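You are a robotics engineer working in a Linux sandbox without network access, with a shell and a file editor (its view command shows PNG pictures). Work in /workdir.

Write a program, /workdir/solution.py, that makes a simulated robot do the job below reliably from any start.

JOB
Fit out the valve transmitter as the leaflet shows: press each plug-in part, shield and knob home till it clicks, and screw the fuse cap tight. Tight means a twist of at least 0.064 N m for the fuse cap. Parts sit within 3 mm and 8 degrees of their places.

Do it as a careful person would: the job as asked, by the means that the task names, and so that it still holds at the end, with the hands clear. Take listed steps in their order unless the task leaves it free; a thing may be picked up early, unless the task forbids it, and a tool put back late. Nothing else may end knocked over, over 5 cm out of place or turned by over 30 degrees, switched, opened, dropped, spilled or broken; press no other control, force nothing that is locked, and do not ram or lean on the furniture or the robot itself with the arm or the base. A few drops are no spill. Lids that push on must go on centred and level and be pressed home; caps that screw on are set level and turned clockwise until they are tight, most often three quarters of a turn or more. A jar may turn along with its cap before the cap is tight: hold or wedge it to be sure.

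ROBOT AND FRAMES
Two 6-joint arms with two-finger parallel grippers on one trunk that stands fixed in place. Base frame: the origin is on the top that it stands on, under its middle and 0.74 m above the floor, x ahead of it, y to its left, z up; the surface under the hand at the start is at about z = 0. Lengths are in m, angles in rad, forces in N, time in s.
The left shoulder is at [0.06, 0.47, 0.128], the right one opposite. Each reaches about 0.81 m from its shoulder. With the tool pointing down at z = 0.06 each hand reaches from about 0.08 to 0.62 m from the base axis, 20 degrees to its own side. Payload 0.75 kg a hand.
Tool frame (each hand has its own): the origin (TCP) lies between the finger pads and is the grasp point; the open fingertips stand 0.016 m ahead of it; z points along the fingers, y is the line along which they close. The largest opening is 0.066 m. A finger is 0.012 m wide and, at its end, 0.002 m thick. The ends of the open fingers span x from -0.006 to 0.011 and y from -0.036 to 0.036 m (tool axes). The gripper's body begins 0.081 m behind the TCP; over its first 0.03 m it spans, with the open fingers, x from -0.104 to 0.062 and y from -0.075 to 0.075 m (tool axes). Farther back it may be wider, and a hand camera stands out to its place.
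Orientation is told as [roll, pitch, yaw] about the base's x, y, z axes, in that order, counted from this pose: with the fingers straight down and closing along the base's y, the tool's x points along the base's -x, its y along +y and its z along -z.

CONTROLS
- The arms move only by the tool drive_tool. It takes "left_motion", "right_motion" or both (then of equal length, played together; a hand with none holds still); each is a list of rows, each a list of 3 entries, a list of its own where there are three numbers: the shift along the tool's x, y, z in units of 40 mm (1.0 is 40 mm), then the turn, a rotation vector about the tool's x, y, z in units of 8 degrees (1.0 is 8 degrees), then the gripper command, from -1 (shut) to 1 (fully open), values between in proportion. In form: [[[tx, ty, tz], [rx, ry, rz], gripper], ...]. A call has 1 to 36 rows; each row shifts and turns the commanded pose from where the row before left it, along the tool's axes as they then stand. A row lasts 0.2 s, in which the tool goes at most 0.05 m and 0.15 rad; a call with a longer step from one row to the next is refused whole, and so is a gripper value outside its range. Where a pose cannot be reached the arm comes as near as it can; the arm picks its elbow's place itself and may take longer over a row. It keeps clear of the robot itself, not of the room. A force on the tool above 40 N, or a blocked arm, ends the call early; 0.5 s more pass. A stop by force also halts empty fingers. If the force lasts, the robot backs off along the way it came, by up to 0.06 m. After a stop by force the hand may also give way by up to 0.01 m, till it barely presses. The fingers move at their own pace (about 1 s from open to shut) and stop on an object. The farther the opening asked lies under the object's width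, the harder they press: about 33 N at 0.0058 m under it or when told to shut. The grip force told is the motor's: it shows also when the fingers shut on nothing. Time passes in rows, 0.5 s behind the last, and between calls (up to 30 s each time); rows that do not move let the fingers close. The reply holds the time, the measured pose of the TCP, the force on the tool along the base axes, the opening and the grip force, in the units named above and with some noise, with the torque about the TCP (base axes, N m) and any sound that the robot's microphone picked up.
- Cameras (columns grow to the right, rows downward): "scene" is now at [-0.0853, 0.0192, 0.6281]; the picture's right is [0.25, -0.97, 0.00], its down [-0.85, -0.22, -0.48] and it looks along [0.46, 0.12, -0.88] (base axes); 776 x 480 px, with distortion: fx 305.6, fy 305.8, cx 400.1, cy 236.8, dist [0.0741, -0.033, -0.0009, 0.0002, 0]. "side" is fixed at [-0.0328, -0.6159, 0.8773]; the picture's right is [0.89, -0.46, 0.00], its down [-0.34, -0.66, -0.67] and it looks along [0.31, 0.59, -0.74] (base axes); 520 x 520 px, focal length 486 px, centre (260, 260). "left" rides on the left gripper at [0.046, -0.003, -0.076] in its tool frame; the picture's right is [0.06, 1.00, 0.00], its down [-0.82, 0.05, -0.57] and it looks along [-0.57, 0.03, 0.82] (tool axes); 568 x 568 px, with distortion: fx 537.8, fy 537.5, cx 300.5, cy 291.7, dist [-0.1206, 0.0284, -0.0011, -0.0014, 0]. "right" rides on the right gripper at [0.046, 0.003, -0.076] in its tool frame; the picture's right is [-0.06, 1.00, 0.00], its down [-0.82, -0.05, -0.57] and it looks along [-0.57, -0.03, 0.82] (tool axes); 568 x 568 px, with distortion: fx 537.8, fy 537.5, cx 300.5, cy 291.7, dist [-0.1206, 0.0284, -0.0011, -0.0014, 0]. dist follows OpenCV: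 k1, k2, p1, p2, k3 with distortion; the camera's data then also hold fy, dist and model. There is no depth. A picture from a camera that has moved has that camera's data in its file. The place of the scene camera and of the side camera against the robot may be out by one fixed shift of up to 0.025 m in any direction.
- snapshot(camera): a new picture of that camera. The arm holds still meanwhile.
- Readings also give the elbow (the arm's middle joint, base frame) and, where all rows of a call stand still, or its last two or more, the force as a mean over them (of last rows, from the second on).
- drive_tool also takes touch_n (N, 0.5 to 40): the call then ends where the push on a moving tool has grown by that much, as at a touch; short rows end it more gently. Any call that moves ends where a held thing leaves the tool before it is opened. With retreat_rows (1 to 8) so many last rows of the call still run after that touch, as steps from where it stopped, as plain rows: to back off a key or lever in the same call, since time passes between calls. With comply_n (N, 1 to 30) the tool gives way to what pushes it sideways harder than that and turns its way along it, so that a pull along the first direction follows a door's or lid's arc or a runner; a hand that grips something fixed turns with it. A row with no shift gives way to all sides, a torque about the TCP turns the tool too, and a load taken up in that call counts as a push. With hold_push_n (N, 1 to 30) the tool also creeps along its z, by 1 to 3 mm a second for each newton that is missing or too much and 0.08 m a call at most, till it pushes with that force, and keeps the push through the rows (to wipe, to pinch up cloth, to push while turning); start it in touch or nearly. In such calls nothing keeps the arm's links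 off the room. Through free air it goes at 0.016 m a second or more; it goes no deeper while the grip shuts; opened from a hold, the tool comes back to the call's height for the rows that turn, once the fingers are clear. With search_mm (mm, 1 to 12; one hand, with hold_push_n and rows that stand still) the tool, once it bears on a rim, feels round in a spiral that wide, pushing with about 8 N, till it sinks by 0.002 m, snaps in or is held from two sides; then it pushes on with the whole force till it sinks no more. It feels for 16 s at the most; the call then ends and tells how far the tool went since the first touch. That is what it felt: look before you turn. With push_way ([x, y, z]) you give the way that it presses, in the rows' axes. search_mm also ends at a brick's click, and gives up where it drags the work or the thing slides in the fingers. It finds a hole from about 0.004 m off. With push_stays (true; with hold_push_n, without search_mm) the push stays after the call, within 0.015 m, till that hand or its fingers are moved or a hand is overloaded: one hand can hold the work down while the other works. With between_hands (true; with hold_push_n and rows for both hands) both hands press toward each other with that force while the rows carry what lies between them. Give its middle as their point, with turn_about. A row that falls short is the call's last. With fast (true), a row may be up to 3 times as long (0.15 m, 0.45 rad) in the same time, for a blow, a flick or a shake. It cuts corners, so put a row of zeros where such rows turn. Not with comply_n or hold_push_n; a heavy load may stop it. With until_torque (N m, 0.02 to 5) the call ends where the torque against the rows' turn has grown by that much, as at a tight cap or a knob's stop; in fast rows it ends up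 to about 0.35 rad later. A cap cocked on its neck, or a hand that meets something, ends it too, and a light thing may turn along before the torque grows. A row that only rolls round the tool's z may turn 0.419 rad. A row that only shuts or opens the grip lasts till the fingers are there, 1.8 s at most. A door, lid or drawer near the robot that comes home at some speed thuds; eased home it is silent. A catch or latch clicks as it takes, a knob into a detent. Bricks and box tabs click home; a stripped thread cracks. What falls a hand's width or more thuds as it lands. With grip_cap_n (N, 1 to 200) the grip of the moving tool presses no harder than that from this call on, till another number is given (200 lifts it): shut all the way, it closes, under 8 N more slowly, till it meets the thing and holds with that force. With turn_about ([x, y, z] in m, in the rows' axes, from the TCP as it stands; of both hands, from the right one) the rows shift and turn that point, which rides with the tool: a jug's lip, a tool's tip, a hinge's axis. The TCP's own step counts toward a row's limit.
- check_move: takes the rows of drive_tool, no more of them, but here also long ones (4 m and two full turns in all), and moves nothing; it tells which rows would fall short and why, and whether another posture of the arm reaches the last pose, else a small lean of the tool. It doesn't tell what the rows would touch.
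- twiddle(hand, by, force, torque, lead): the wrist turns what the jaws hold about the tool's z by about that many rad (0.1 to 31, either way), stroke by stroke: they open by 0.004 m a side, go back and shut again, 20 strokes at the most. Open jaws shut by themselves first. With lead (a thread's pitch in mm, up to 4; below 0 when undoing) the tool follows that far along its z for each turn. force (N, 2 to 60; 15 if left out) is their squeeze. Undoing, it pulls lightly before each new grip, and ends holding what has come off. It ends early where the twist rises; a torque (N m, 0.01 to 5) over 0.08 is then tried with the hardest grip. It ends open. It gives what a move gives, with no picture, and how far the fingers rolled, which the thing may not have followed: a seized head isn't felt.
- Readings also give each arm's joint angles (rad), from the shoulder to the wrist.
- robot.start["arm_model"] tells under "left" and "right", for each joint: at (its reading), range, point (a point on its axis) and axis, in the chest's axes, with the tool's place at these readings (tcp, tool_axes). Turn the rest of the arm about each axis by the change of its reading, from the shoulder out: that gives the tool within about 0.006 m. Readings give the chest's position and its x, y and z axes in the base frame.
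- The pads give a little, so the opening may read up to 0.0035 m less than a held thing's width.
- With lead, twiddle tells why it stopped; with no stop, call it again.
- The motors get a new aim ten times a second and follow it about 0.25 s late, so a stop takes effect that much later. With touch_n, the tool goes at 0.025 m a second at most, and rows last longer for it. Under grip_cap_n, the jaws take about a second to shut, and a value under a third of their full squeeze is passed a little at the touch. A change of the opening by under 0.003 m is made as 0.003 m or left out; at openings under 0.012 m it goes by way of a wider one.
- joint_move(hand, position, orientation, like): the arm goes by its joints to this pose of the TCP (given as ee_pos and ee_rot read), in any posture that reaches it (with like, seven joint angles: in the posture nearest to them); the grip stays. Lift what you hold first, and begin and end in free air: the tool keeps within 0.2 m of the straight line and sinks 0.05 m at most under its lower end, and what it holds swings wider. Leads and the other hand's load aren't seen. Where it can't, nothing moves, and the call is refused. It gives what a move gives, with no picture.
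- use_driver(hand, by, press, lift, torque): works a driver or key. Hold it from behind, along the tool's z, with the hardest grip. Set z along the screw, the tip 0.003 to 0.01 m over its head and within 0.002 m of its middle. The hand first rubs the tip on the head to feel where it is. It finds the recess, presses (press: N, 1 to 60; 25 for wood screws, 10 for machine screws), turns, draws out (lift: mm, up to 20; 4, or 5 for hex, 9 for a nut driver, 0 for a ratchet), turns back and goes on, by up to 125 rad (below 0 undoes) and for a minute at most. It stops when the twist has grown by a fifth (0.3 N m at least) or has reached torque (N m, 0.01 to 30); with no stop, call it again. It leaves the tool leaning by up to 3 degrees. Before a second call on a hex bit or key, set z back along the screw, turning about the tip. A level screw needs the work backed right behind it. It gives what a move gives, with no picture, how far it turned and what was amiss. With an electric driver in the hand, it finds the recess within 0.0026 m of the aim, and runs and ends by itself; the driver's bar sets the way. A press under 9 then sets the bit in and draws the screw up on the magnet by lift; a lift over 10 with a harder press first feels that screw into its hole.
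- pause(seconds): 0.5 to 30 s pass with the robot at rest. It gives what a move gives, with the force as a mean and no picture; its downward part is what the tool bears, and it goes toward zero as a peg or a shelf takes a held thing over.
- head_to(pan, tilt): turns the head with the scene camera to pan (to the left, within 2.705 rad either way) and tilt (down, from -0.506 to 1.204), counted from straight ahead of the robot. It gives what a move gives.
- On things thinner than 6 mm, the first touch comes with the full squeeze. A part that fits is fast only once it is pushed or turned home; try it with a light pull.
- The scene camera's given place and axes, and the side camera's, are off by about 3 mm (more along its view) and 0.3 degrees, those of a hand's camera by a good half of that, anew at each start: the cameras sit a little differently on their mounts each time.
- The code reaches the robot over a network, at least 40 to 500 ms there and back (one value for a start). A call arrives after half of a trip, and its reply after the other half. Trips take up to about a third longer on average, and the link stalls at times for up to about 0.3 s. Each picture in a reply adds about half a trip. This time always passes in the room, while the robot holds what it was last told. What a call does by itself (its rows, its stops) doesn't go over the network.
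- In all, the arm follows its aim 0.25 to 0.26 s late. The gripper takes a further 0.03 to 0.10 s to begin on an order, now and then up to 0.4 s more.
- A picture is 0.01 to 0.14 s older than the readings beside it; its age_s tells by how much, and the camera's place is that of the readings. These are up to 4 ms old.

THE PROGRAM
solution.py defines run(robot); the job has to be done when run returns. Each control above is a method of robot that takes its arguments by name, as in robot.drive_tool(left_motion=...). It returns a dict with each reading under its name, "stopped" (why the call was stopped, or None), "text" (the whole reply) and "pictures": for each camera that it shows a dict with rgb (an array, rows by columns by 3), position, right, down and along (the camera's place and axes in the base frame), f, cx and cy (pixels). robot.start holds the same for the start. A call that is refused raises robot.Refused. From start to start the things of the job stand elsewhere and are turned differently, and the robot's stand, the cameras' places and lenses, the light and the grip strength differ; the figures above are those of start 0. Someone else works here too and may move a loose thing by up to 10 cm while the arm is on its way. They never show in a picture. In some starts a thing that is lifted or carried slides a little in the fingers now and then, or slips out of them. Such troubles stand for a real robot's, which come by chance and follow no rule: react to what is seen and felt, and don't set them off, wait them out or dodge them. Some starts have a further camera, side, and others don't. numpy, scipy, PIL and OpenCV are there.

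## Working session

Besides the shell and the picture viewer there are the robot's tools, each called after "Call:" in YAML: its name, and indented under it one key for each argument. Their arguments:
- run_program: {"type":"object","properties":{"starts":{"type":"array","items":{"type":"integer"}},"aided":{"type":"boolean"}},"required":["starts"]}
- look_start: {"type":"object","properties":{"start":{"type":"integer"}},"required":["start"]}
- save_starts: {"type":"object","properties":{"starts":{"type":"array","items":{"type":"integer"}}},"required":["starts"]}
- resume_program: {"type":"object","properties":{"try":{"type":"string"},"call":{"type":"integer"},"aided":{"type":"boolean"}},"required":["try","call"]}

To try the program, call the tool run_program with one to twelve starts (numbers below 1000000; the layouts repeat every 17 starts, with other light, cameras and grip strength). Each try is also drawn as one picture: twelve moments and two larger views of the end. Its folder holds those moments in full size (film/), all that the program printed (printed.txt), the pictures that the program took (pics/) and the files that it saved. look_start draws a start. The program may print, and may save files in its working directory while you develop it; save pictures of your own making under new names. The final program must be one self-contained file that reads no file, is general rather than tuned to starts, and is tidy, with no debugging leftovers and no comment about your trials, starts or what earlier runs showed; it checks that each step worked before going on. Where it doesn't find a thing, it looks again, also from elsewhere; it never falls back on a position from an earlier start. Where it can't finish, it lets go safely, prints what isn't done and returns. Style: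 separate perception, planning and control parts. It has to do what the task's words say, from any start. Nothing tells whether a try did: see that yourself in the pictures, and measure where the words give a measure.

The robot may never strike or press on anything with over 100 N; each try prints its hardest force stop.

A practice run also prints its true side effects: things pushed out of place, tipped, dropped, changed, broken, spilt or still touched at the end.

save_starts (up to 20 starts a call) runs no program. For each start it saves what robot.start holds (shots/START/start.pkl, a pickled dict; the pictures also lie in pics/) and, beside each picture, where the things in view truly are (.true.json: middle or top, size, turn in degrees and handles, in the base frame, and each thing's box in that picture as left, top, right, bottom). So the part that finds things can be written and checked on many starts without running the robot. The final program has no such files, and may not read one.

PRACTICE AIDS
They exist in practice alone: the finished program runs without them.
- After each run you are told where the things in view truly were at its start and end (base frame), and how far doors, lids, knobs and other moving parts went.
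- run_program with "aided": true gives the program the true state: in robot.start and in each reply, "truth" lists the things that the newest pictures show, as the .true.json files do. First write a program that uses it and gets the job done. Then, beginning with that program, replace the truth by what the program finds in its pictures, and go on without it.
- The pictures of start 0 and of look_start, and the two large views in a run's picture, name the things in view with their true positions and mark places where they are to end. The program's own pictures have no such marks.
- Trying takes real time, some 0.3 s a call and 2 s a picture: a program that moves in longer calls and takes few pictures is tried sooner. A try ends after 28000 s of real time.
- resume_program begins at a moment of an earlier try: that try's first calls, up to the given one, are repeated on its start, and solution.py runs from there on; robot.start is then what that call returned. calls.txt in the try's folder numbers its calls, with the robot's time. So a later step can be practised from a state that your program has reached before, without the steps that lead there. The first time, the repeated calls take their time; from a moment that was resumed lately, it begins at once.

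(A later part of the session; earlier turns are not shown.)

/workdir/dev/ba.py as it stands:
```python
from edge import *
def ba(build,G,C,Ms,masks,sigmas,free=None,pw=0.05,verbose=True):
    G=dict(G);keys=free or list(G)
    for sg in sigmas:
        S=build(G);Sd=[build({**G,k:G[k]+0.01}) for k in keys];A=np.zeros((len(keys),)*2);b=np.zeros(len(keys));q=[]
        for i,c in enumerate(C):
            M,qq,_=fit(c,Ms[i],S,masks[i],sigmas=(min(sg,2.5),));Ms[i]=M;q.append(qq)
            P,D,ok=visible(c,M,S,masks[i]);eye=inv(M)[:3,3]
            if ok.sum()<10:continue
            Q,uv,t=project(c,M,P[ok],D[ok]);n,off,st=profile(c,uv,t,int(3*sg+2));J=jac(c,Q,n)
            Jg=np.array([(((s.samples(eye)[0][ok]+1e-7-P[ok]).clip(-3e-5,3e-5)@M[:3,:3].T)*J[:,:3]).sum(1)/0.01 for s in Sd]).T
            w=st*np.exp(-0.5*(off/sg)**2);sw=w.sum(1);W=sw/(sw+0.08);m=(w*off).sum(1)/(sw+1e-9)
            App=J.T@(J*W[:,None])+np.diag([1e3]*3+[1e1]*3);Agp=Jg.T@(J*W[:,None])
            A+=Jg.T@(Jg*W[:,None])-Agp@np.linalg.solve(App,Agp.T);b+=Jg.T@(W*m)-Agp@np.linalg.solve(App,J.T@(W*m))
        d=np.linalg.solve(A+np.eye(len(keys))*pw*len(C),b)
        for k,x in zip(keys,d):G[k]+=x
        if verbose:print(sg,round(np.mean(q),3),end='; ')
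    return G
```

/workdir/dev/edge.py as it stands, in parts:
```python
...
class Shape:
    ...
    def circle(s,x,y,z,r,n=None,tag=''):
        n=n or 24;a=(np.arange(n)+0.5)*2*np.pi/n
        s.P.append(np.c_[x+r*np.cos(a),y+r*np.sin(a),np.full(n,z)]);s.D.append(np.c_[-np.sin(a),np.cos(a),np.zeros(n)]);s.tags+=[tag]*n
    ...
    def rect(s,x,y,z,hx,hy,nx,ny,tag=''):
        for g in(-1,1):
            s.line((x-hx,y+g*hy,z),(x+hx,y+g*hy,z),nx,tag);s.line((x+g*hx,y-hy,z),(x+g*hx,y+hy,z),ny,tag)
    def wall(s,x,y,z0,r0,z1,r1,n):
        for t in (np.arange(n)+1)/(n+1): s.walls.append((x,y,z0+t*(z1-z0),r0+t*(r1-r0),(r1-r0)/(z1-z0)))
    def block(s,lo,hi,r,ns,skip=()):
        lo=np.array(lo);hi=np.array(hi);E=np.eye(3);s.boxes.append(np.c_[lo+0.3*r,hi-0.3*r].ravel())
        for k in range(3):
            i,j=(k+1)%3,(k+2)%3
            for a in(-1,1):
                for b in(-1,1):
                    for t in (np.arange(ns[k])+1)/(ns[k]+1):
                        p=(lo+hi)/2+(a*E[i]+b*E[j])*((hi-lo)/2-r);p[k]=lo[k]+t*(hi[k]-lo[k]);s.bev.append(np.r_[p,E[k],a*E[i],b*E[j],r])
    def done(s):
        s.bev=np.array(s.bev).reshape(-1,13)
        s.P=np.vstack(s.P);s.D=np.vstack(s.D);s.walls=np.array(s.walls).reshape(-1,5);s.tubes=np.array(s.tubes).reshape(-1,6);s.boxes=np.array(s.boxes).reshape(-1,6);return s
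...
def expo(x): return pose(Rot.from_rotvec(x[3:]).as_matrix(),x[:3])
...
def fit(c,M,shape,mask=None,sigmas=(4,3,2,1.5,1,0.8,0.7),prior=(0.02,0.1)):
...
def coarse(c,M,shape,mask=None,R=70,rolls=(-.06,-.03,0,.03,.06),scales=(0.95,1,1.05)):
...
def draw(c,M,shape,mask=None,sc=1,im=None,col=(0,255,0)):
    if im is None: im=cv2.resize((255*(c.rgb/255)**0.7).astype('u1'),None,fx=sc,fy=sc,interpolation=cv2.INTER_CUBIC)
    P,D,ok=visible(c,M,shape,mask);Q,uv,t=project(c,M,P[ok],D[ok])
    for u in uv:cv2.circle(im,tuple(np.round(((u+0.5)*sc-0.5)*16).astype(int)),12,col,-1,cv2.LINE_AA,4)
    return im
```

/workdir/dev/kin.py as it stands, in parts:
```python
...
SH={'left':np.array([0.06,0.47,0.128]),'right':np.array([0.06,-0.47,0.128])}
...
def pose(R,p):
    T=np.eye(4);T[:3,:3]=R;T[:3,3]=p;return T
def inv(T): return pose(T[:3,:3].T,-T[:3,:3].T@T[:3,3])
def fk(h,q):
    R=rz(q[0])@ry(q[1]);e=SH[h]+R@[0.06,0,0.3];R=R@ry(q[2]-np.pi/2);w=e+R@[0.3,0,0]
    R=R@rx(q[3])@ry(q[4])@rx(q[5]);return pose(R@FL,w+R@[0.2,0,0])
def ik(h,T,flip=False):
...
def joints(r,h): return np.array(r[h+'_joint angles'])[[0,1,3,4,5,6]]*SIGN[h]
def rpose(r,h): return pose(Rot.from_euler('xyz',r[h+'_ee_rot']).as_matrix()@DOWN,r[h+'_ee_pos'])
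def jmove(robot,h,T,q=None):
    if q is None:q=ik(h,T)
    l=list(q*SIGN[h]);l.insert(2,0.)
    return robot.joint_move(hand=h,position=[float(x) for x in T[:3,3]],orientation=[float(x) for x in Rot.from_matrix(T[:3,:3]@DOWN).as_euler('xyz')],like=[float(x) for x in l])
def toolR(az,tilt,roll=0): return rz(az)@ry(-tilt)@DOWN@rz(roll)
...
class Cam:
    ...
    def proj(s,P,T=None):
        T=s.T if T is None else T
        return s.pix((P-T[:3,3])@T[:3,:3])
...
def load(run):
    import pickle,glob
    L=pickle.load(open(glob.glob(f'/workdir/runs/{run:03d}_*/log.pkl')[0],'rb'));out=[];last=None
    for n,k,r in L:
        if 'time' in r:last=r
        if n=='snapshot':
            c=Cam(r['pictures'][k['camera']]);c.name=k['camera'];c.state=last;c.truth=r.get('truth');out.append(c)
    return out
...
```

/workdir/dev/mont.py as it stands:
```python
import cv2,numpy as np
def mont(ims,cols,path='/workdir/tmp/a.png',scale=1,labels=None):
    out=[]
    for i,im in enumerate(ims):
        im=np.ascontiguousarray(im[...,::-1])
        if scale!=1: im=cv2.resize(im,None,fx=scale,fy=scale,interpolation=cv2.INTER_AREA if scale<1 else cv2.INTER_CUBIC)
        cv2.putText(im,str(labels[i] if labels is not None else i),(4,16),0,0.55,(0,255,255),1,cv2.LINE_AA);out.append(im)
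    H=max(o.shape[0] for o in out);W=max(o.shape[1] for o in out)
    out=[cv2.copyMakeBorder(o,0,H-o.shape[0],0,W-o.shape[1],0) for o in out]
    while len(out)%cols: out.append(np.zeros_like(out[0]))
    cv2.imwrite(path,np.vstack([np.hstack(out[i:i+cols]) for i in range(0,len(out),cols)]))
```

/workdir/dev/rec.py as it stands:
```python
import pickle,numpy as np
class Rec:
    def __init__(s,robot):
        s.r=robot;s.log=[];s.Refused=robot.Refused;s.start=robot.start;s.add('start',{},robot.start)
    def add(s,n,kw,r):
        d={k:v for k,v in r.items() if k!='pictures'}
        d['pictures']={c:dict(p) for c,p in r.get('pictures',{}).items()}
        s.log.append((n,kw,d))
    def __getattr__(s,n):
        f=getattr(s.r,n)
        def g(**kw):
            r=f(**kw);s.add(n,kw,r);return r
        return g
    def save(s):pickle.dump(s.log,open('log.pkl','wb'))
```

View /workdir/tmp/a.png

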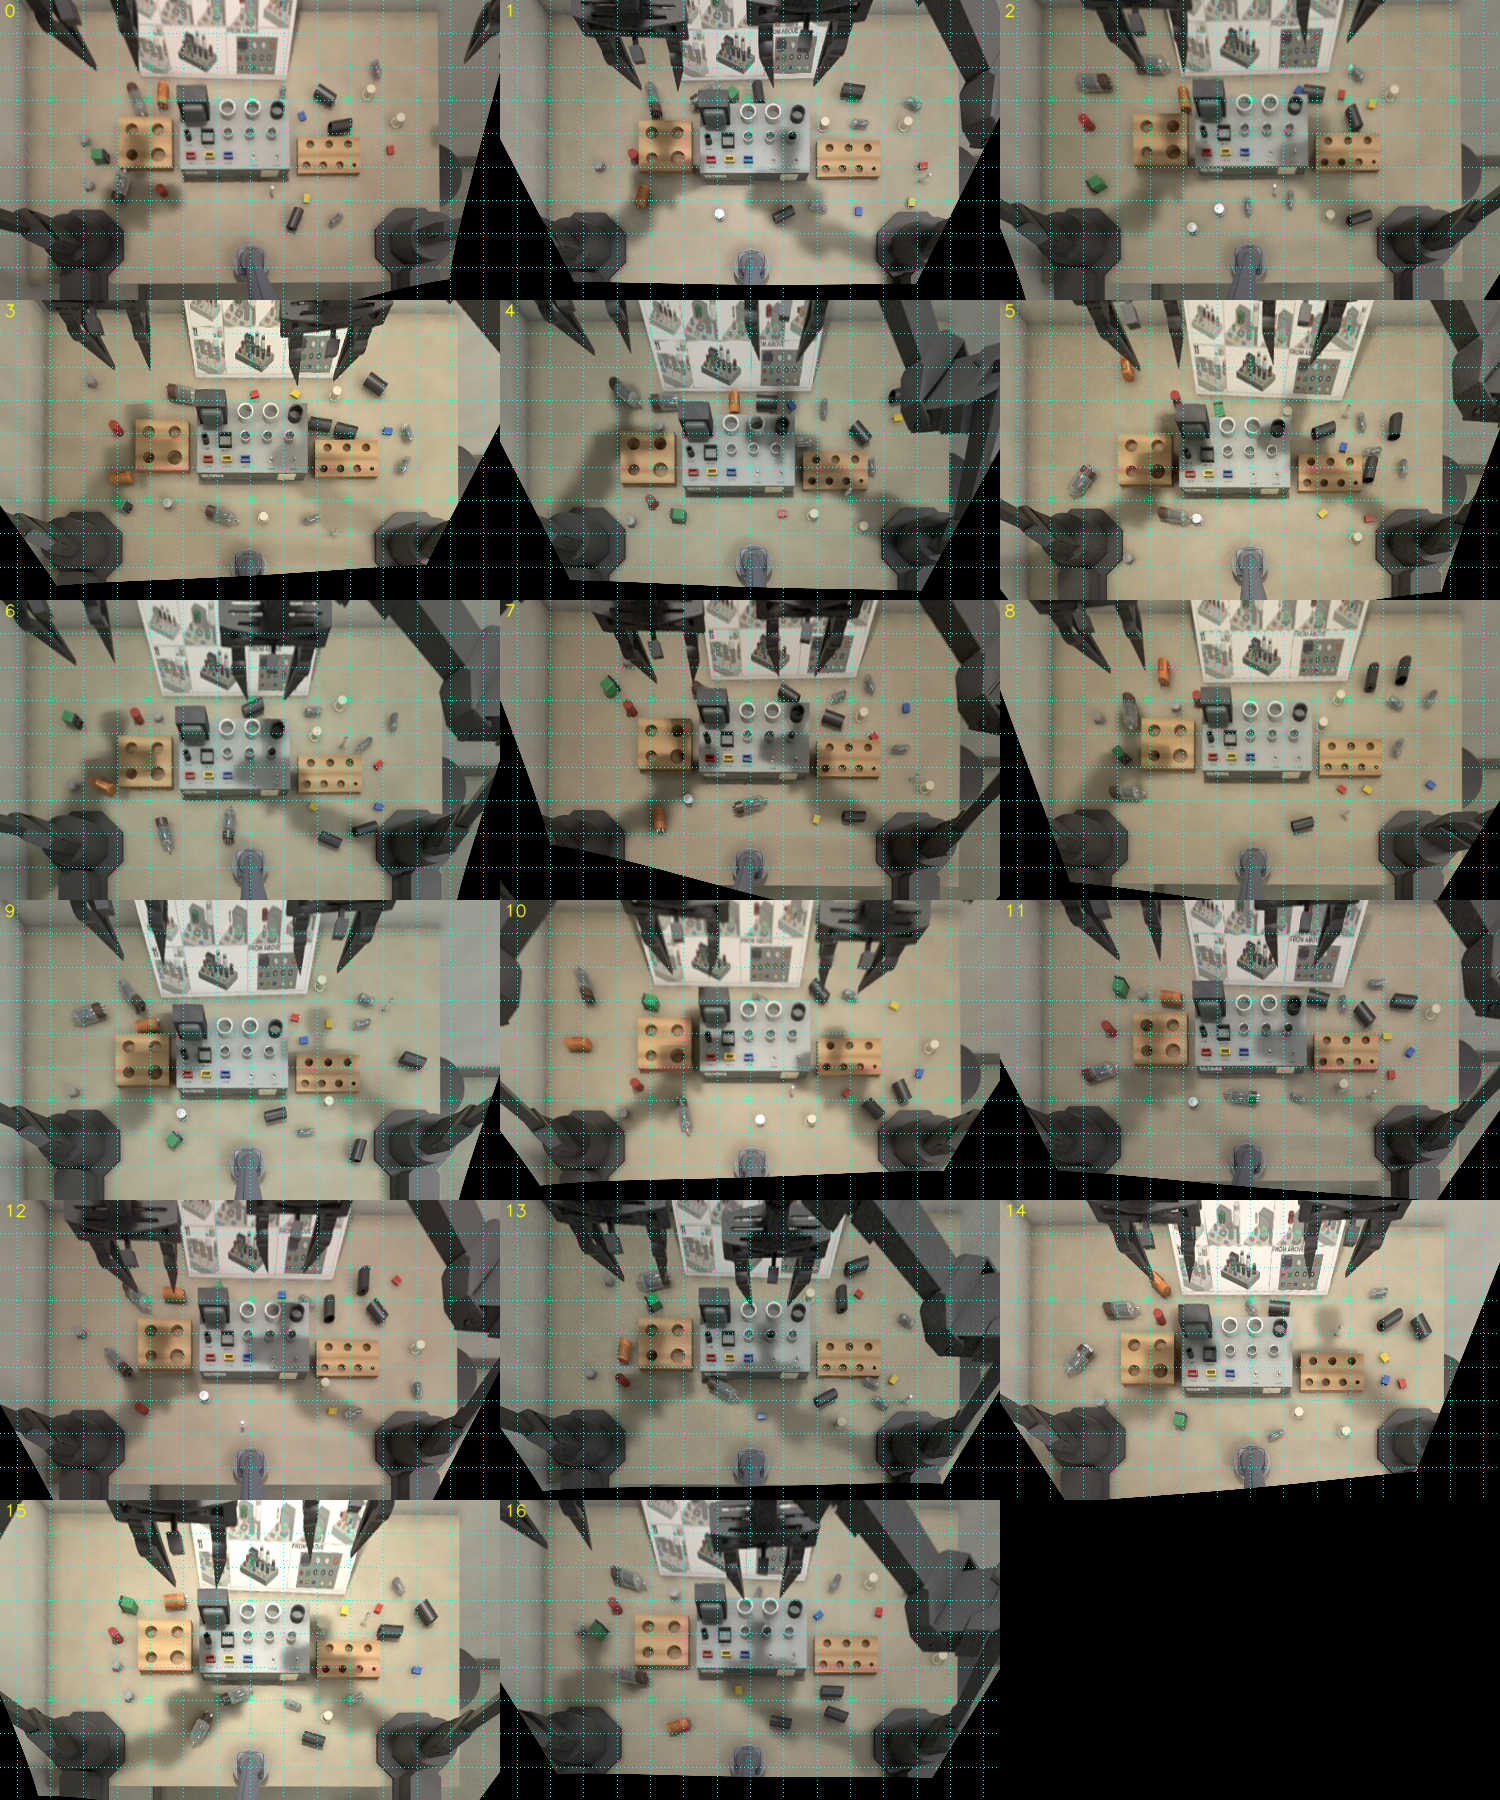

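```bash
cd /workdir
cat > solution.py <<'E'
import sys;sys.path.insert(0,'/workdir/dev')
from kin import *
from rec import Rec
def run(robot):
    robot=Rec(robot)
    CAM=np.array([0.046,0,-0.076]);AL=np.array([-0.572,0,0.82])
    jmove(robot,'left',pose(toolR(-0.3,0.3),[0.3,0.4,0.25]))
    def grip(h,T,g):robot.drive_tool(**{h+'_motion':[[[0,0,0],[0,0,0],g]]})
    for h in SH:
        T=pose(toolR(0.9 if h=='right' else -0.9,0.0),[0.3,-0.05 if h=='right' else 0.35,0.16])
        jmove(robot,h,T)
        for g in (1,0.5,0,-0.5,-0.8,-1):
            grip(h,T,g);robot.pause(seconds=0.5);robot.snapshot(camera=h)
        grip(h,T,1)
    R=toolR(-1.3,0.95);tg=np.array([0.25,-0.02,0.17]);T=pose(R,tg-R@AL*0.33-R@CAM);jmove(robot,'left',T)
    for roll in(0,np.pi/2,np.pi,-np.pi/2):
        for g in(1,-1):
            T=pose(toolR(-1.3,0.0,roll),[0.25,-0.02,0.10])
            if ik('right',T) is None:T=pose(toolR(-1.3,0.0,roll+0.2),[0.25,-0.02,0.10])
            jmove(robot,'right',T);grip('right',T,g);robot.pause(seconds=0.5);robot.snapshot(camera='left')
    robot.snapshot(camera='side');robot.snapshot(camera='scene')
    robot.save()
E
```

```text
(no output)
```

Call:
run_program:
  starts: [1]

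```text
start 1: the program ran to its end; ended at 84 s after 76 calls; force stops 0; side effects: none; picture: runs/008_start1/film.png
truly, at the start (base frame, m): anode cooler middle [0.155, 0.091, 0.009], turned -124.0 degrees; anode cooler middle [0.297, 0.44, 0.009], turned -73.0 degrees; cartridge fuse middle [0.255, -0.497, 0.019], turned -92.0 degrees; output valve middle [0.492, 0.13, 0.018], turned 34.0 degrees; output valve middle [0.482, 0.279, 0.018], turned 102.0 degrees; tank coil middle [0.202, 0.315, 0.015], turned 167.0 degrees; antenna relay middle [0.49, 0.058, 0.014], turned -40.0 degrees; small valve middle [0.474, -0.471, 0.01], turned 149.0 degrees; valve shield middle [0.496, -0.022, 0.016], turned -171.0 degrees; small valve middle [0.418, -0.315, 0.01], turned 175.0 degrees; valve shield middle [0.152, -0.092, 0.016], turned 117.0 degrees; small valve middle [0.176, -0.195, 0.01], turned 161.0 degrees; valve shield middle [0.507, -0.292, 0.016], turned 82.0 degrees; red crystal middle [0.297, -0.502, 0.005], turned 8.0 degrees; yellow crystal middle [0.189, -0.468, 0.005], turned 82.0 degrees; blue crystal middle [0.167, -0.315, 0.005], turned -92.0 degrees
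truly, at the end (base frame, m): anode cooler middle [0.155, 0.091, 0.009], turned -124.0 degrees; anode cooler middle [0.297, 0.44, 0.009], turned -73.0 degrees; cartridge fuse middle [0.255, -0.497, 0.019], turned -92.0 degrees; output valve middle [0.492, 0.13, 0.018], turned 34.0 degrees; output valve middle [0.482, 0.279, 0.018], turned 102.0 degrees; tank coil middle [0.202, 0.315, 0.015], turned 167.0 degrees; antenna relay middle [0.49, 0.058, 0.014], turned -40.0 degrees; small valve middle [0.474, -0.471, 0.01], turned 149.0 degrees; valve shield middle [0.496, -0.022, 0.016], turned -171.0 degrees; small valve middle [0.418, -0.315, 0.01], turned 175.0 degrees; valve shield middle [0.152, -0.092, 0.016], turned 117.0 degrees; small valve middle [0.176, -0.195, 0.01], turned 161.0 degrees; valve shield middle [0.507, -0.292, 0.016], turned 82.0 degrees; red crystal middle [0.297, -0.502, 0.005], turned 8.0 degrees; yellow crystal middle [0.189, -0.468, 0.005], turned 82.0 degrees; blue crystal middle [0.167, -0.315, 0.005], turned -92.0 degrees
```

```bash
cd /workdir/dev; cat > cal1.py <<'E'
from kin import *
OFF={'left':np.array([-10.08,3.07,-5.53,40.23,37.55,-46.03])/1e3,'right':np.array([1.9,1.42,5.43,0.94,18.42,10.49])/1e3}
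DM={'left':expo_ for expo_ in [0]}
from edge import expo
DM={'left':expo(np.array([0.19,0.04,1.24,-0.63,-3.1,-0.45])/1e3),'right':expo(np.array([-0.18,1.15,-1.89,1.12,-0.08,0.18])/1e3)}
MNT={'left':np.array([[0.06004,-0.81669,-0.57395,0.04644],[0.9982,0.04943,0.03409,-0.00266],[0.00053,-0.57496,0.81818,-0.07656],[0,0,0,1]]),'right':np.array([[-0.05968,-0.817,-0.57355,0.04627],[0.99822,-0.04901,-0.03406,0.00268],[-0.00028,-0.57456,0.81846,-0.07624],[0,0,0,1]])}
def tool(st,h):q=joints(st,h);return rpose(st,h)@inv(fk(h,q))@fk(h,q+OFF[h])
def truecam(c):return tool(c.state,c.name)@DM[c.name]@MNT[c.name]
E
python3 -c "
from cal1 import *
from mont import *
C=load(8);print([(c.state[c.name+'_opening']) for c in C[:12]],[c.state['right_opening'] for c in C[12:20]])
ims=[]
for i,ax in((14,0),(15,0),(12,1),(13,1)):
    c=C[i];Tt=tool(c.state,'right');Tc=truecam(c);print((inv(Tt)@Tc)[:3,3])
    z,a=np.meshgrid(np.arange(-0.2,0.03,0.0003),np.arange(-0.12,0.11,0.0003),indexing='ij')
    P=np.stack([a,0*a,z] if ax==0 else [0*a,a,z],-1)
    uv=c.proj(P@Tt[:3,:3].T+Tt[:3,3],Tc).astype('f4');im=cv2.remap(c.rgb,uv[...,0],uv[...,1],cv2.INTER_LINEAR);im=(255*(im/255)**0.5).astype('u1')
    for k in np.arange(-0.2,0.03,0.02):im[int(round((k+0.2)/0.0003)),::4]=(0,255,255) if abs(k)>1e-6 else (255,0,0)
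    for k in np.arange(-.12,0.11,0.02):im[::4,int(round((k+0.12)/0.0003))]=(0,255,255) if abs(k)>1e-6 else (255,0,0)
    ims.append(im)
mont(ims,2)
mont([(255*(c.rgb/255)**0.6).astype('u1') for c in C[:6]+C[20:21]],4,'/workdir/tmp/b.png',scale=0.65)"
```

```text
[0.066, 0.0499, 0.033, 0.0161, 0.006, 0.0, 0.066, 0.0499, 0.033, 0.0169, 0.006, 0.0] [0.066, 0.0, 0.0657, 0.0, 0.066, 0.0, 0.066, 0.0]
[ 0.04535202 -0.34364501 -0.10784488]
[ 0.0456821  -0.34406528 -0.10984347]
[ 0.34421228  0.04525958 -0.10165678]
[ 0.34361513  0.04721424 -0.10562124]
```

View /workdir/tmp/a.png

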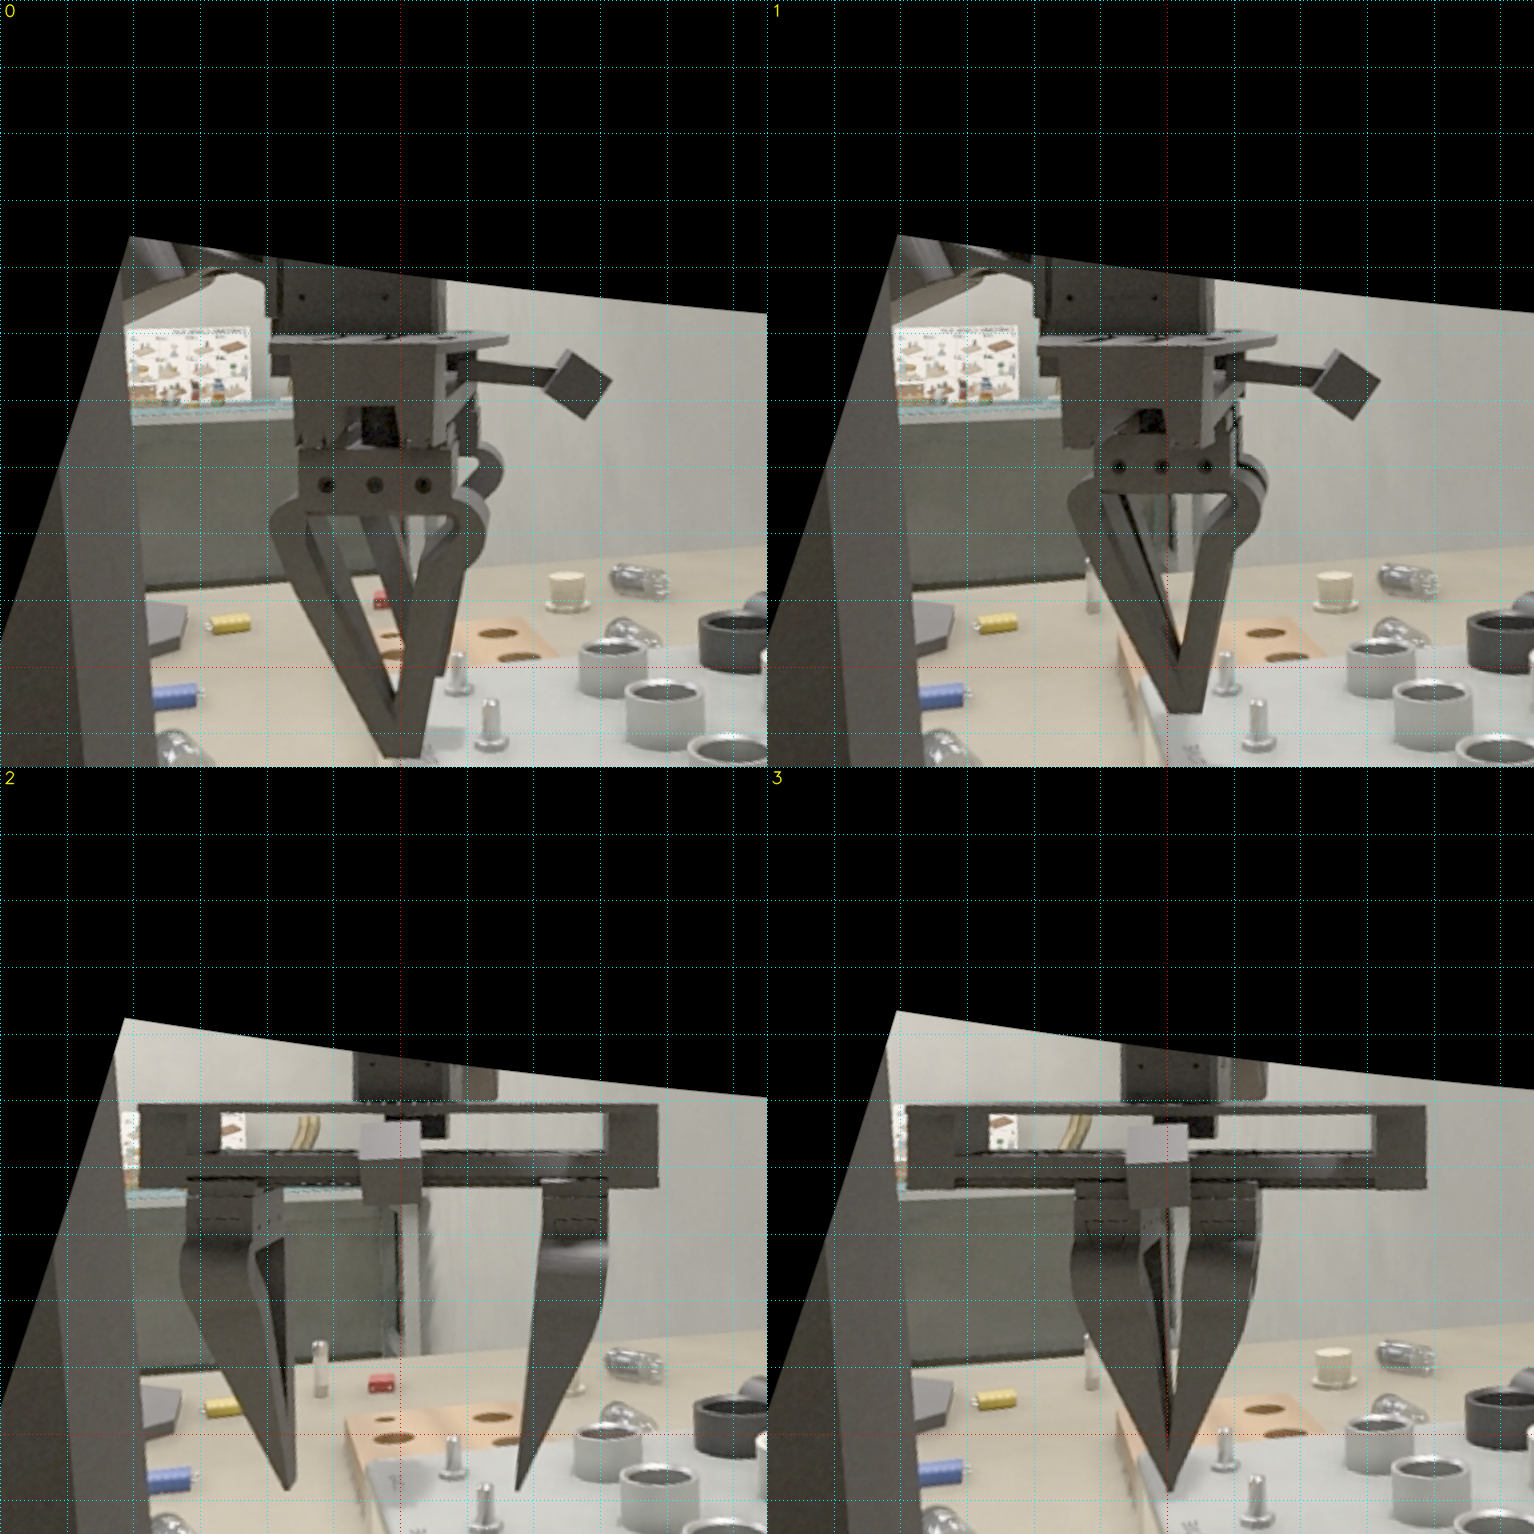

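View /workdir/tmp/b.png

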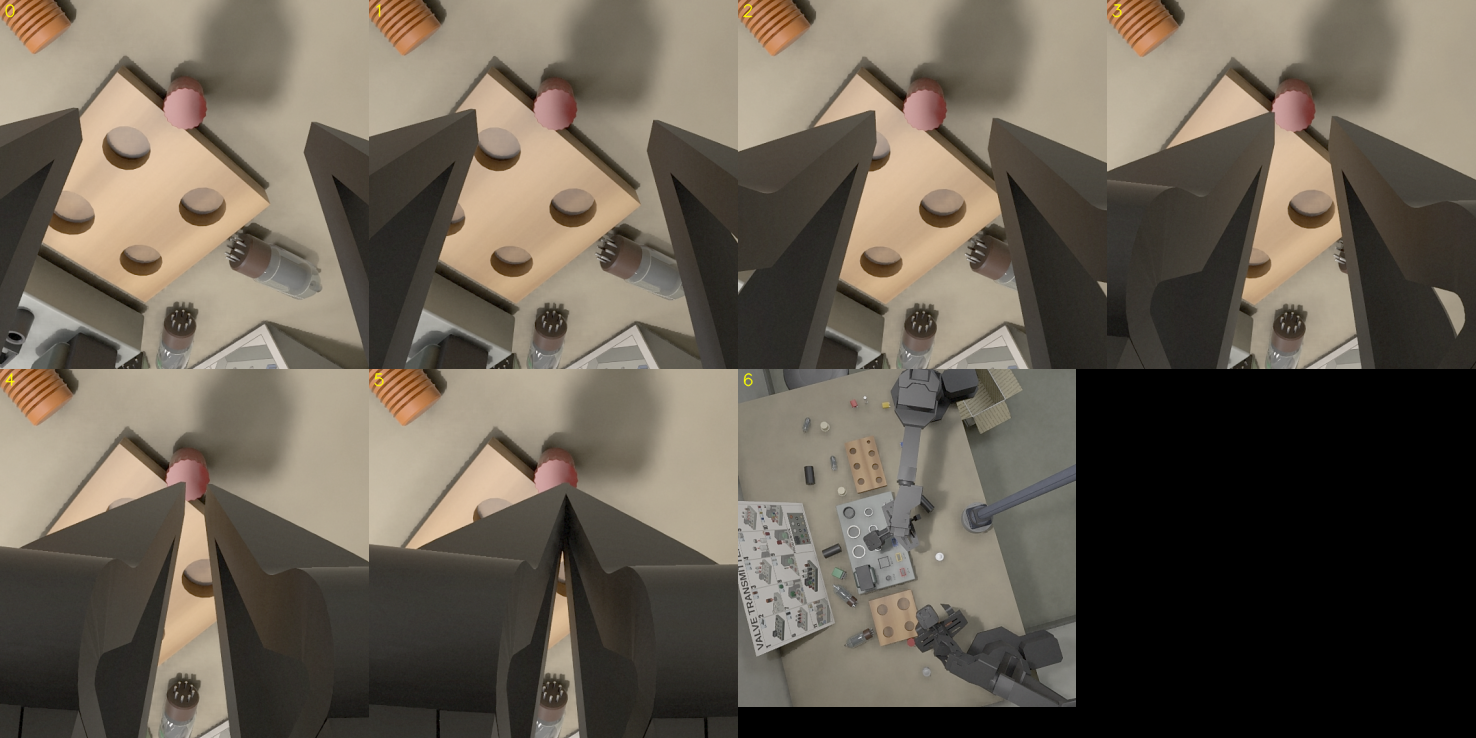

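```bash
cd /workdir/dev
cat > t6.py <<'E'
from cal1 import *
from mont import *
C=load(6)
def tile(i,ctr,ax,L,R,res=0.00015):
    c=C[i];T=truecam(c);ctr=np.array(ctr);ax=np.array(ax,float);v=T[:3,3]-ctr;s=np.cross(ax,v);s/=np.linalg.norm(s)
    r,a=np.meshgrid(np.arange(-R,R,res),np.arange(-L,L,res),indexing='ij')
    uv=c.proj(ctr+a[...,None]*ax+r[...,None]*s,T).astype('f4');im=cv2.remap(c.rgb,uv[...,0],uv[...,1],cv2.INTER_CUBIC);im=(255*(im/255)**0.7).astype('u1')
    for k in np.arange(-0.06,0.06,0.01):
        if abs(k)<R:im[int(round((k+R)/res)),::5]=(0,255,255) if abs(k)>1e-6 else (255,0,0)
        if abs(k)<L:im[::5,int(round((k+L)/res))]=(0,255,255) if abs(k)>1e-6 else (255,0,0)
    print(i,np.degrees(np.arccos(ax@v/np.linalg.norm(v))).round(),end=';');return im
d=lambda a:[np.cos(np.radians(a)),np.sin(np.radians(a)),0]
L=0.0565;R=0.0225
ims=[tile(2,(0.202,0.315,0.015),d(167),L,R),tile(8,(0.482,0.279,0.018),d(102),L,R),tile(28,(0.176,-0.195,0.0105),d(161-90),L,R),tile(26,(0.176,-0.195,0.0105),d(161-90),L,R),tile(34,(0.152,-0.092,0.0155),d(117),L,R),tile(12,(0.155,0.091,0.009),(0,0,1),L,R),tile(18,(0.326,0.342,0.015),(0,0,1),L,R),tile(48,(0.416,-0.455,0.012),(0,0,1),L,R),tile(47,(0.255,-0.497,0.019),(0,0,1),L,R),tile(23,(0.49,0.058,0.014),d(-40),L,R)]
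mont(ims,2)
c=load(8)
for c in c[:6]:
    print(c.state['left_opening'],end=' ')
E
python3 t6.py
```

```text
2 90.0;8 43.0;28 89.0;26 83.0;34 91.0;12 41.0;18 36.0;48 45.0;47 35.0;23 87.0;0.066 0.0499 0.033 0.0161 0.006 0.0 
```

View /workdir/tmp/a.png

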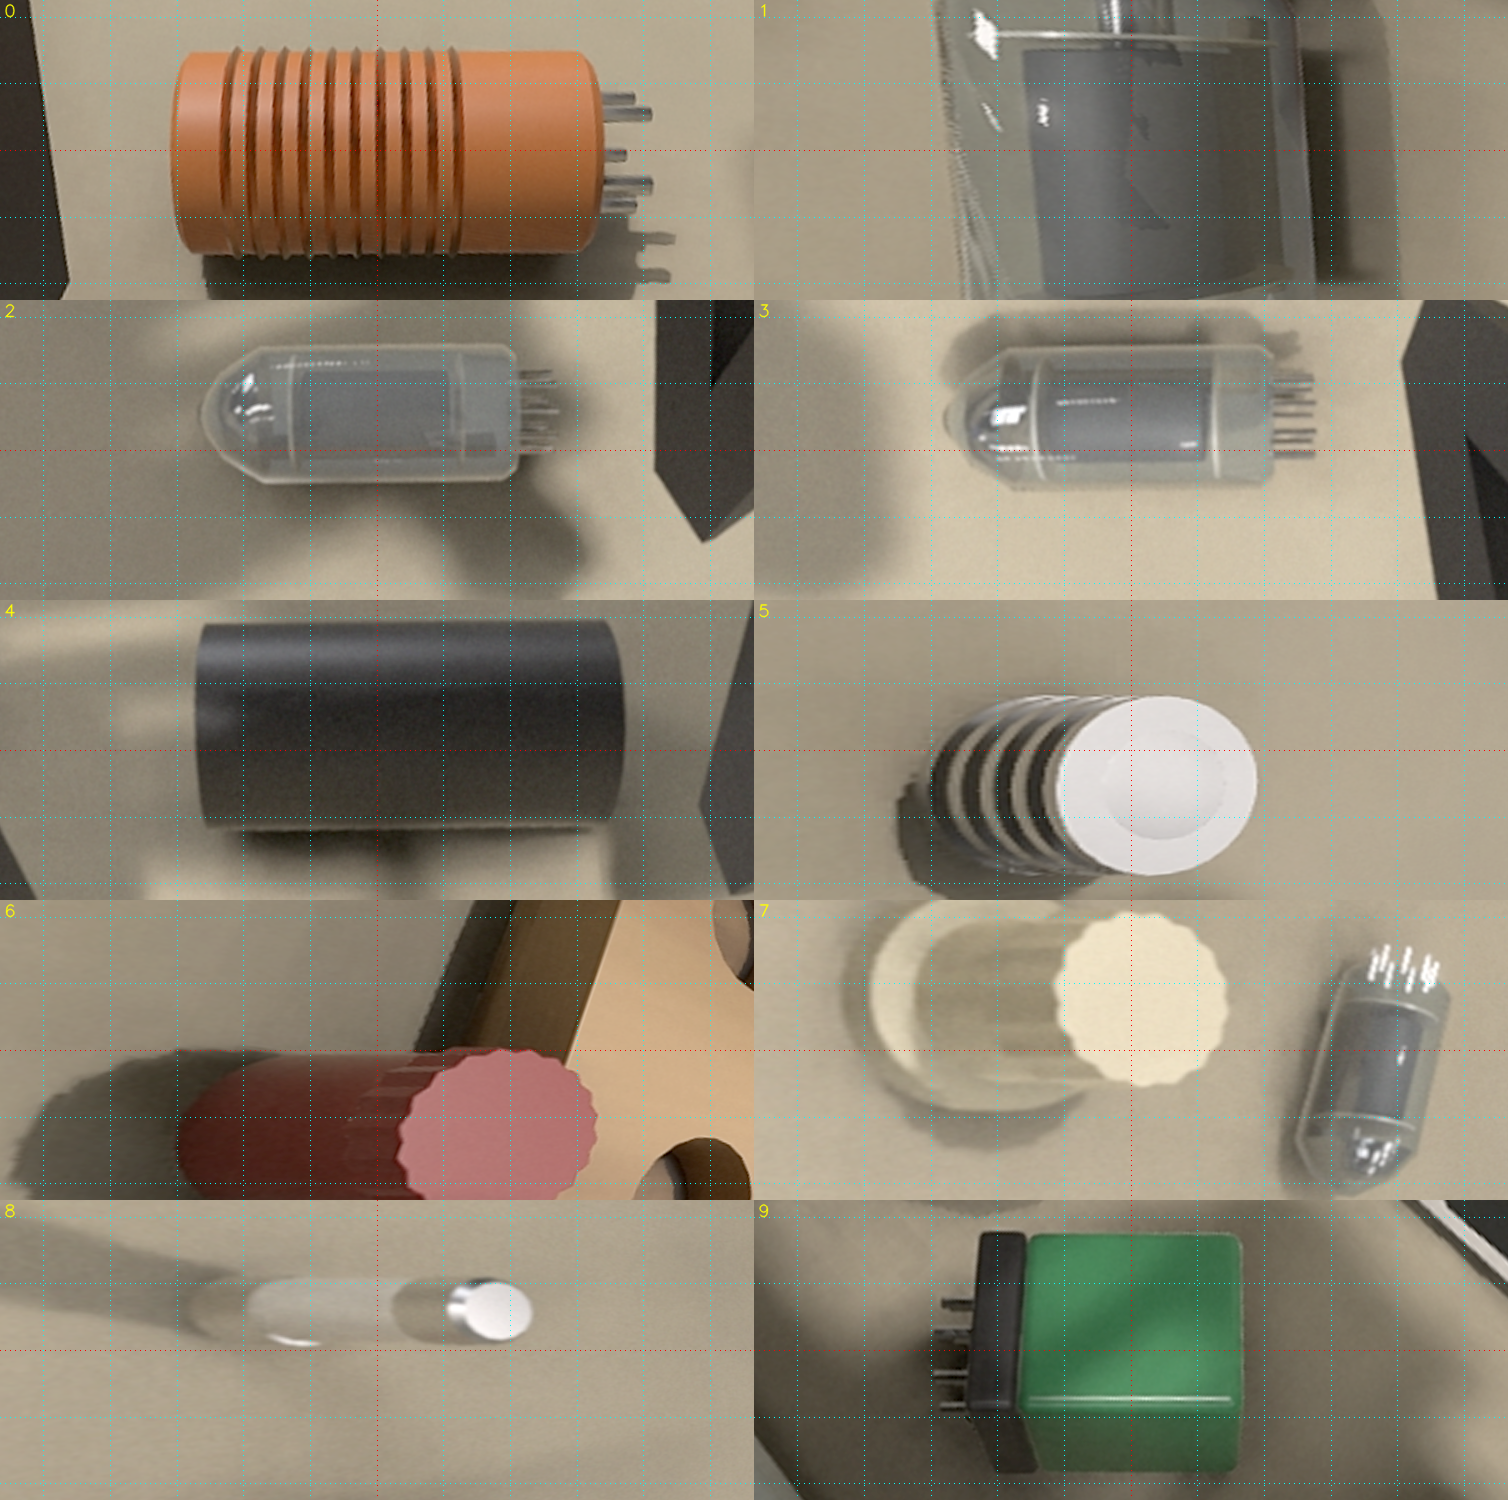

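```bash
cd /workdir/dev; export OMP_NUM_THREADS=1 OPENBLAS_NUM_THREADS=1; cat > t7.py <<'E'
from cal1 import *
from ba import *
from mont import *
import pickle
np.set_printoptions(precision=1,suppress=True,linewidth=200)
C=load(6)
def lathe(prof,circ,extra=(),solid=None):
    s=Shape();prof=np.array(prof)/1e3
    for (r0,z0),(r1,z1) in zip(prof,prof[1:]):
        s.wall(0,0,z0,r0,z1,r1,8)
        for t in(0.25,0.75):s.tubes.append((0,0,z0+(t-.25)*(z1-z0),z0+(t+.25)*(z1-z0),0,min(r0+(t-.25)*(r1-r0),r0+(t+.25)*(r1-r0))))
    for r,z in circ:s.circle(0,0,z/1e3,r/1e3,32)
    for r,z0,z1 in extra:s.wall(0,0,z0/1e3,r/1e3,z1/1e3,r/1e3,8)
    if solid is not None:s.tubes=[(0,0,a/1e3,b/1e3,0,r/1e3) for r,a,b in solid]
    return s.done()
def o(G):return type('g',(),G)
def coil(G):g=o(G);return lathe([(15-g.c,0),(15,g.c),(15,g.L-g.c2),(15-g.c2,g.L)],[(15-g.c,0),(15,g.c),(15,g.L-g.c2),(15-g.c2,g.L)])
def big(G):g=o(G);return lathe([(g.rb-1.5,0),(g.rb,1.5),(g.rb,g.hb),(g.rn,g.hb+.01),(18,g.z1),(18,g.z2),(g.r3,g.z3),(g.r4,g.z4),(g.rc,g.z4+.01),(g.rc,g.L)],[(g.rb-1.5,0),(g.rb,g.hb),(g.rc-.5,g.L),(g.rm,g.m1),(g.rm,g.m2)],[(g.rp,g.m1+2,g.m2-2)],[(g.rb-1.5,0,2),(g.rb,1.5,g.hb),(g.rp,g.m1,g.m2),(g.rc-.5,g.z4,g.L)])
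def small(G):g=o(G);return lathe([(9.3,0),(10.5,1.2),(10.5,g.z1),(g.r2,g.z2),(g.r3,g.L)],[(9.3,0),(g.rm,g.m1),(g.rm,g.m2)],[(g.rp,g.m1+2,g.m2-2)],[(g.rp,g.m1,g.m2),(9.3,0,3)])
def shield(G):g=o(G);return lathe([(15.5,0),(15.5,g.L)],[(15.5,0),(15.5,g.L),(g.ri,0),(g.rh,g.L)])
def cooler(G):g=o(G);return lathe([(13,g.z0),(13,18)],[(13,18),(13,g.z0),(g.ri,18)])
def cap(G):g=o(G);return lathe([(g.r0,0),(g.r0,g.z1),(g.r1,g.z1+.01),(g.r1,g.L)],[(g.r0,0),(g.r1,g.L)])
def knob(G):g=o(G);return lathe([(g.r0,0),(g.r0,g.z1),(g.r1,g.z1+.01),(g.r2,g.L)],[(g.r0,0),(g.r0,g.z1),(g.r1,g.z1),(g.r2,g.L)])
def fuse(G):g=o(G);return lathe([(5,1),(5,37)],[(g.r,38),(5,g.z1),(5,38-g.z1),(5,1)])
def relay(G):
    g=o(G);s=Shape();s.block((-.014,-.014,0),(.014,.014,g.L/1e3),g.r/1e3,(8,8,10));s.rect(0,0,g.z1/1e3,.014,.014,6,6);return s.done()
def xtal(G):
    g=o(G);s=Shape();s.block((-g.a/1e3,-.0095,0),(g.a/1e3,.0095,g.L/1e3),g.r/1e3,(3,8,10));s.circle(0,0,.01,.001,1);return s.done()
def lying(p,a,h):return pose(rz(np.radians(a))@ry(np.pi/2),p)@pose(np.eye(3),[0,0,-h/1e3])
def st(p):return pose(np.eye(3),[p[0],p[1],0])
J={'coil':(coil,dict(c=1.5,c2=1.5,L=60),range(0,4),[lying((.202,.315,.015),167+k,26.5) for k in(0,180)]),
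'big':(big,dict(rb=16.35,hb=22,rn=15,z1=30,z2=74,r3=12,z3=82,r4=6,z4=85,rc=4.5,L=95,rm=15,m1=33,m2=70,rp=12),range(6,12),[lying((.482,.279,.018),102+k,43) for k in(90,270)]),
'cooler':(cooler,dict(z0=1,ri=8),range(12,16),[st((.155,.091))]),
'cap':(cap,dict(r0=12,z1=20,r1=13,L=31),range(16,22),[st((.322,.33))]),
'relay':(relay,dict(L=37,r=1.5,z1=7),range(22,24),[lying((.49,.058,.014),-40+k,15) for k in(0,180)]),
'small':(small,dict(z1=38,r2=6,z2=44.5,r3=2,L=47.5,rm=9,m1=8,m2=33.5,rp=7.3),range(24,30),[lying((.176,-.195,.0105),71+k,20.5) for k in(0,180)]),
'shield':(shield,dict(L=59,ri=14,rh=6),range(30,36),[lying((.152,-.092,.0155),117+k,29.5) for k in(0,180)]),
'xtal':(xtal,dict(a=4.5,L=24,r=1.5),range(36,42),[lying((.167,-.315,.0045),-92+k,10) for k in(90,270)]),
'fuse':(fuse,dict(r=4.3,z1=9),range(42,48),[st((.255,-.497))]),
'knob':(knob,dict(r0=16,z1=3,r1=13,r2=12.5,L=20),range(48,54),[st((.414,-.46))])}
ims=[];out={}
for k,(f,G,I,Ws) in J.items():
    S=f(G);cs=[C[i] for i in I];best=(0,)
    for W in Ws:
        Ms=[];qs=[]
        for c in cs:
            M=coarse(c,inv(truecam(c))@W,S,R=60,rolls=(0,),scales=(1,));M,q,n=fit(c,M,S,sigmas=(3,2,1.5,1.2),prior=(0.003,0.015));Ms.append(M);qs.append(q)
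        if np.mean(qs)>best[0]:best=(np.mean(qs),Ms,W)
    Ms=best[1];G=ba(f,G,cs,Ms,[None]*len(cs),[4,3,3,2,2,2,1.5,1.5,1.5,1.2,1.2,1,1],verbose=False,pw=0.5);S=f(G)
    print(k,round(best[0],2),{a:round(float(b),1) for a,b in G.items()})
    print('   ',*[((truecam(c)@M)[:3,3]-best[2][:3,3])*1000 for c,M in zip(cs,Ms)]);out[k]=(G,list(I),Ms,best[2])
    for c,M in list(zip(cs,Ms))[1:3] if k!='big' else [(cs[j],Ms[j]) for j in(0,2,3,4)]:
        u=c.pix((M@[0,0,G.get('L',20)/2e3,1])[:3]);r=150 if k in('big','coil','shield') else 100;sc=150/r
        im=draw(c,M,S,sc=sc);x,y=(u*sc).astype(int);ims.append(im[max(y-150,0):y+150,max(x-150,0):x+150])
mont(ims,5);pickle.dump(out,open('/workdir/tmp/parts.pkl','wb'))
E
python3 t7.py 2>&1 | grep -v Warn
```

```text
coil 0.84 {'c': 0.2, 'c2': 1.6, 'L': 59.0}
    [ 1.6 -0.1  0.1] [ 1.4 -0.2 -0. ] [ 1.1 -0.2 -0.4] [ 1.5  1.5 -0. ]
big 0.71 {'rb': 16.5, 'hb': 21.2, 'rn': 15.7, 'z1': 27.5, 'z2': 74.1, 'r3': 12.9, 'z3': 82.8, 'r4': 6.3, 'z4': 85.2, 'rc': 4.3, 'L': 95.2, 'rm': 15.5, 'm1': 31.6, 'm2': 68.7, 'rp': 11.1}
    [-4.3  1.7 -0.4] [-4.9  1.6 -0.5] [-5.4  1.2 -0. ] [-6.3  1.7 -1.2] [-6.4  3.1 -1. ] [-4.4  2.9 -0.8]
cooler 0.8 {'z0': 3.8, 'ri': 8.0}
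    [-5.1  1.3 -1.2] [-5.4  1.8 -1. ] [-5.9  1.8 -1.1] [-5.6  2.4 -1.1]
cap 0.77 {'r0': 12.4, 'z1': 20.0, 'r1': 13.4, 'L': 30.6}
    [-7.1  5.4  0.7] [-7.1  5.2  0. ] [-7.3  4.8 -0. ] [-7.4  5.2  0. ] [-7.4  5.6  0. ] [-7.5  6.3  0.3]
relay 0.86 {'L': 38.8, 'r': 1.0, 'z1': 7.6}
    [-5.5  1.2 -4.5] [-5.1  5.7 -4.4]
small 0.79 {'z1': 37.5, 'r2': 5.4, 'z2': 44.4, 'r3': 2.1, 'L': 47.7, 'rm': 9.1, 'm1': 8.2, 'm2': 33.3, 'rp': 6.7}
    [-4.6  4.  -1.3] [-6.2  5.8 -3.1] [-6.2  2.7  0.7] [-5.3  1.6 -3.5] [-7.4  2.9 -2. ] [-7.2  3.3 -1.7]
shield 0.83 {'L': 59.8, 'ri': 15.5, 'rh': 5.6}
    [-4.4  4.1 -1.2] [-5.1  3.5 -0.9] [-3.9  3.7 -0.3] [-4.3  1.2 -0.3] [-6.5  1.1 -1.8] [-6.3  1.8 -1.1]
xtal 0.82 {'a': 3.8, 'L': 25.4, 'r': 0.3}
    [ -0.6   9.6 -11.1] [-1.   5.6 -5.3] [ 2.  -0.3 -7.1] [-1.5 -1.1 -6.5] [-7.8 -0.4 -5.8] [-2.2 -6.9  9.3]
fuse 0.77 {'r': 4.6, 'z1': 9.6}
    [-4.3  0.4 -3.6] [-7.9  0.   3.2] [-4.6 -0.6 -4.7] [ -6.6  -2.6 -10.5] [-6.2  1.  -5.4] [-6.1  3.7 -7.3]
knob 0.76 {'r0': 16.6, 'z1': 0.0, 'r1': 11.7, 'r2': 12.9, 'L': 20.3}
    [ 4.4 12.2 -6.3] [ 3.8  9.7 -6.2] [ 0.2  8.  -6.6] [-8.9  9.8 -9.7] [-8.6 16.6 -9.2] [ 2.2 18.7 -6.5]
```

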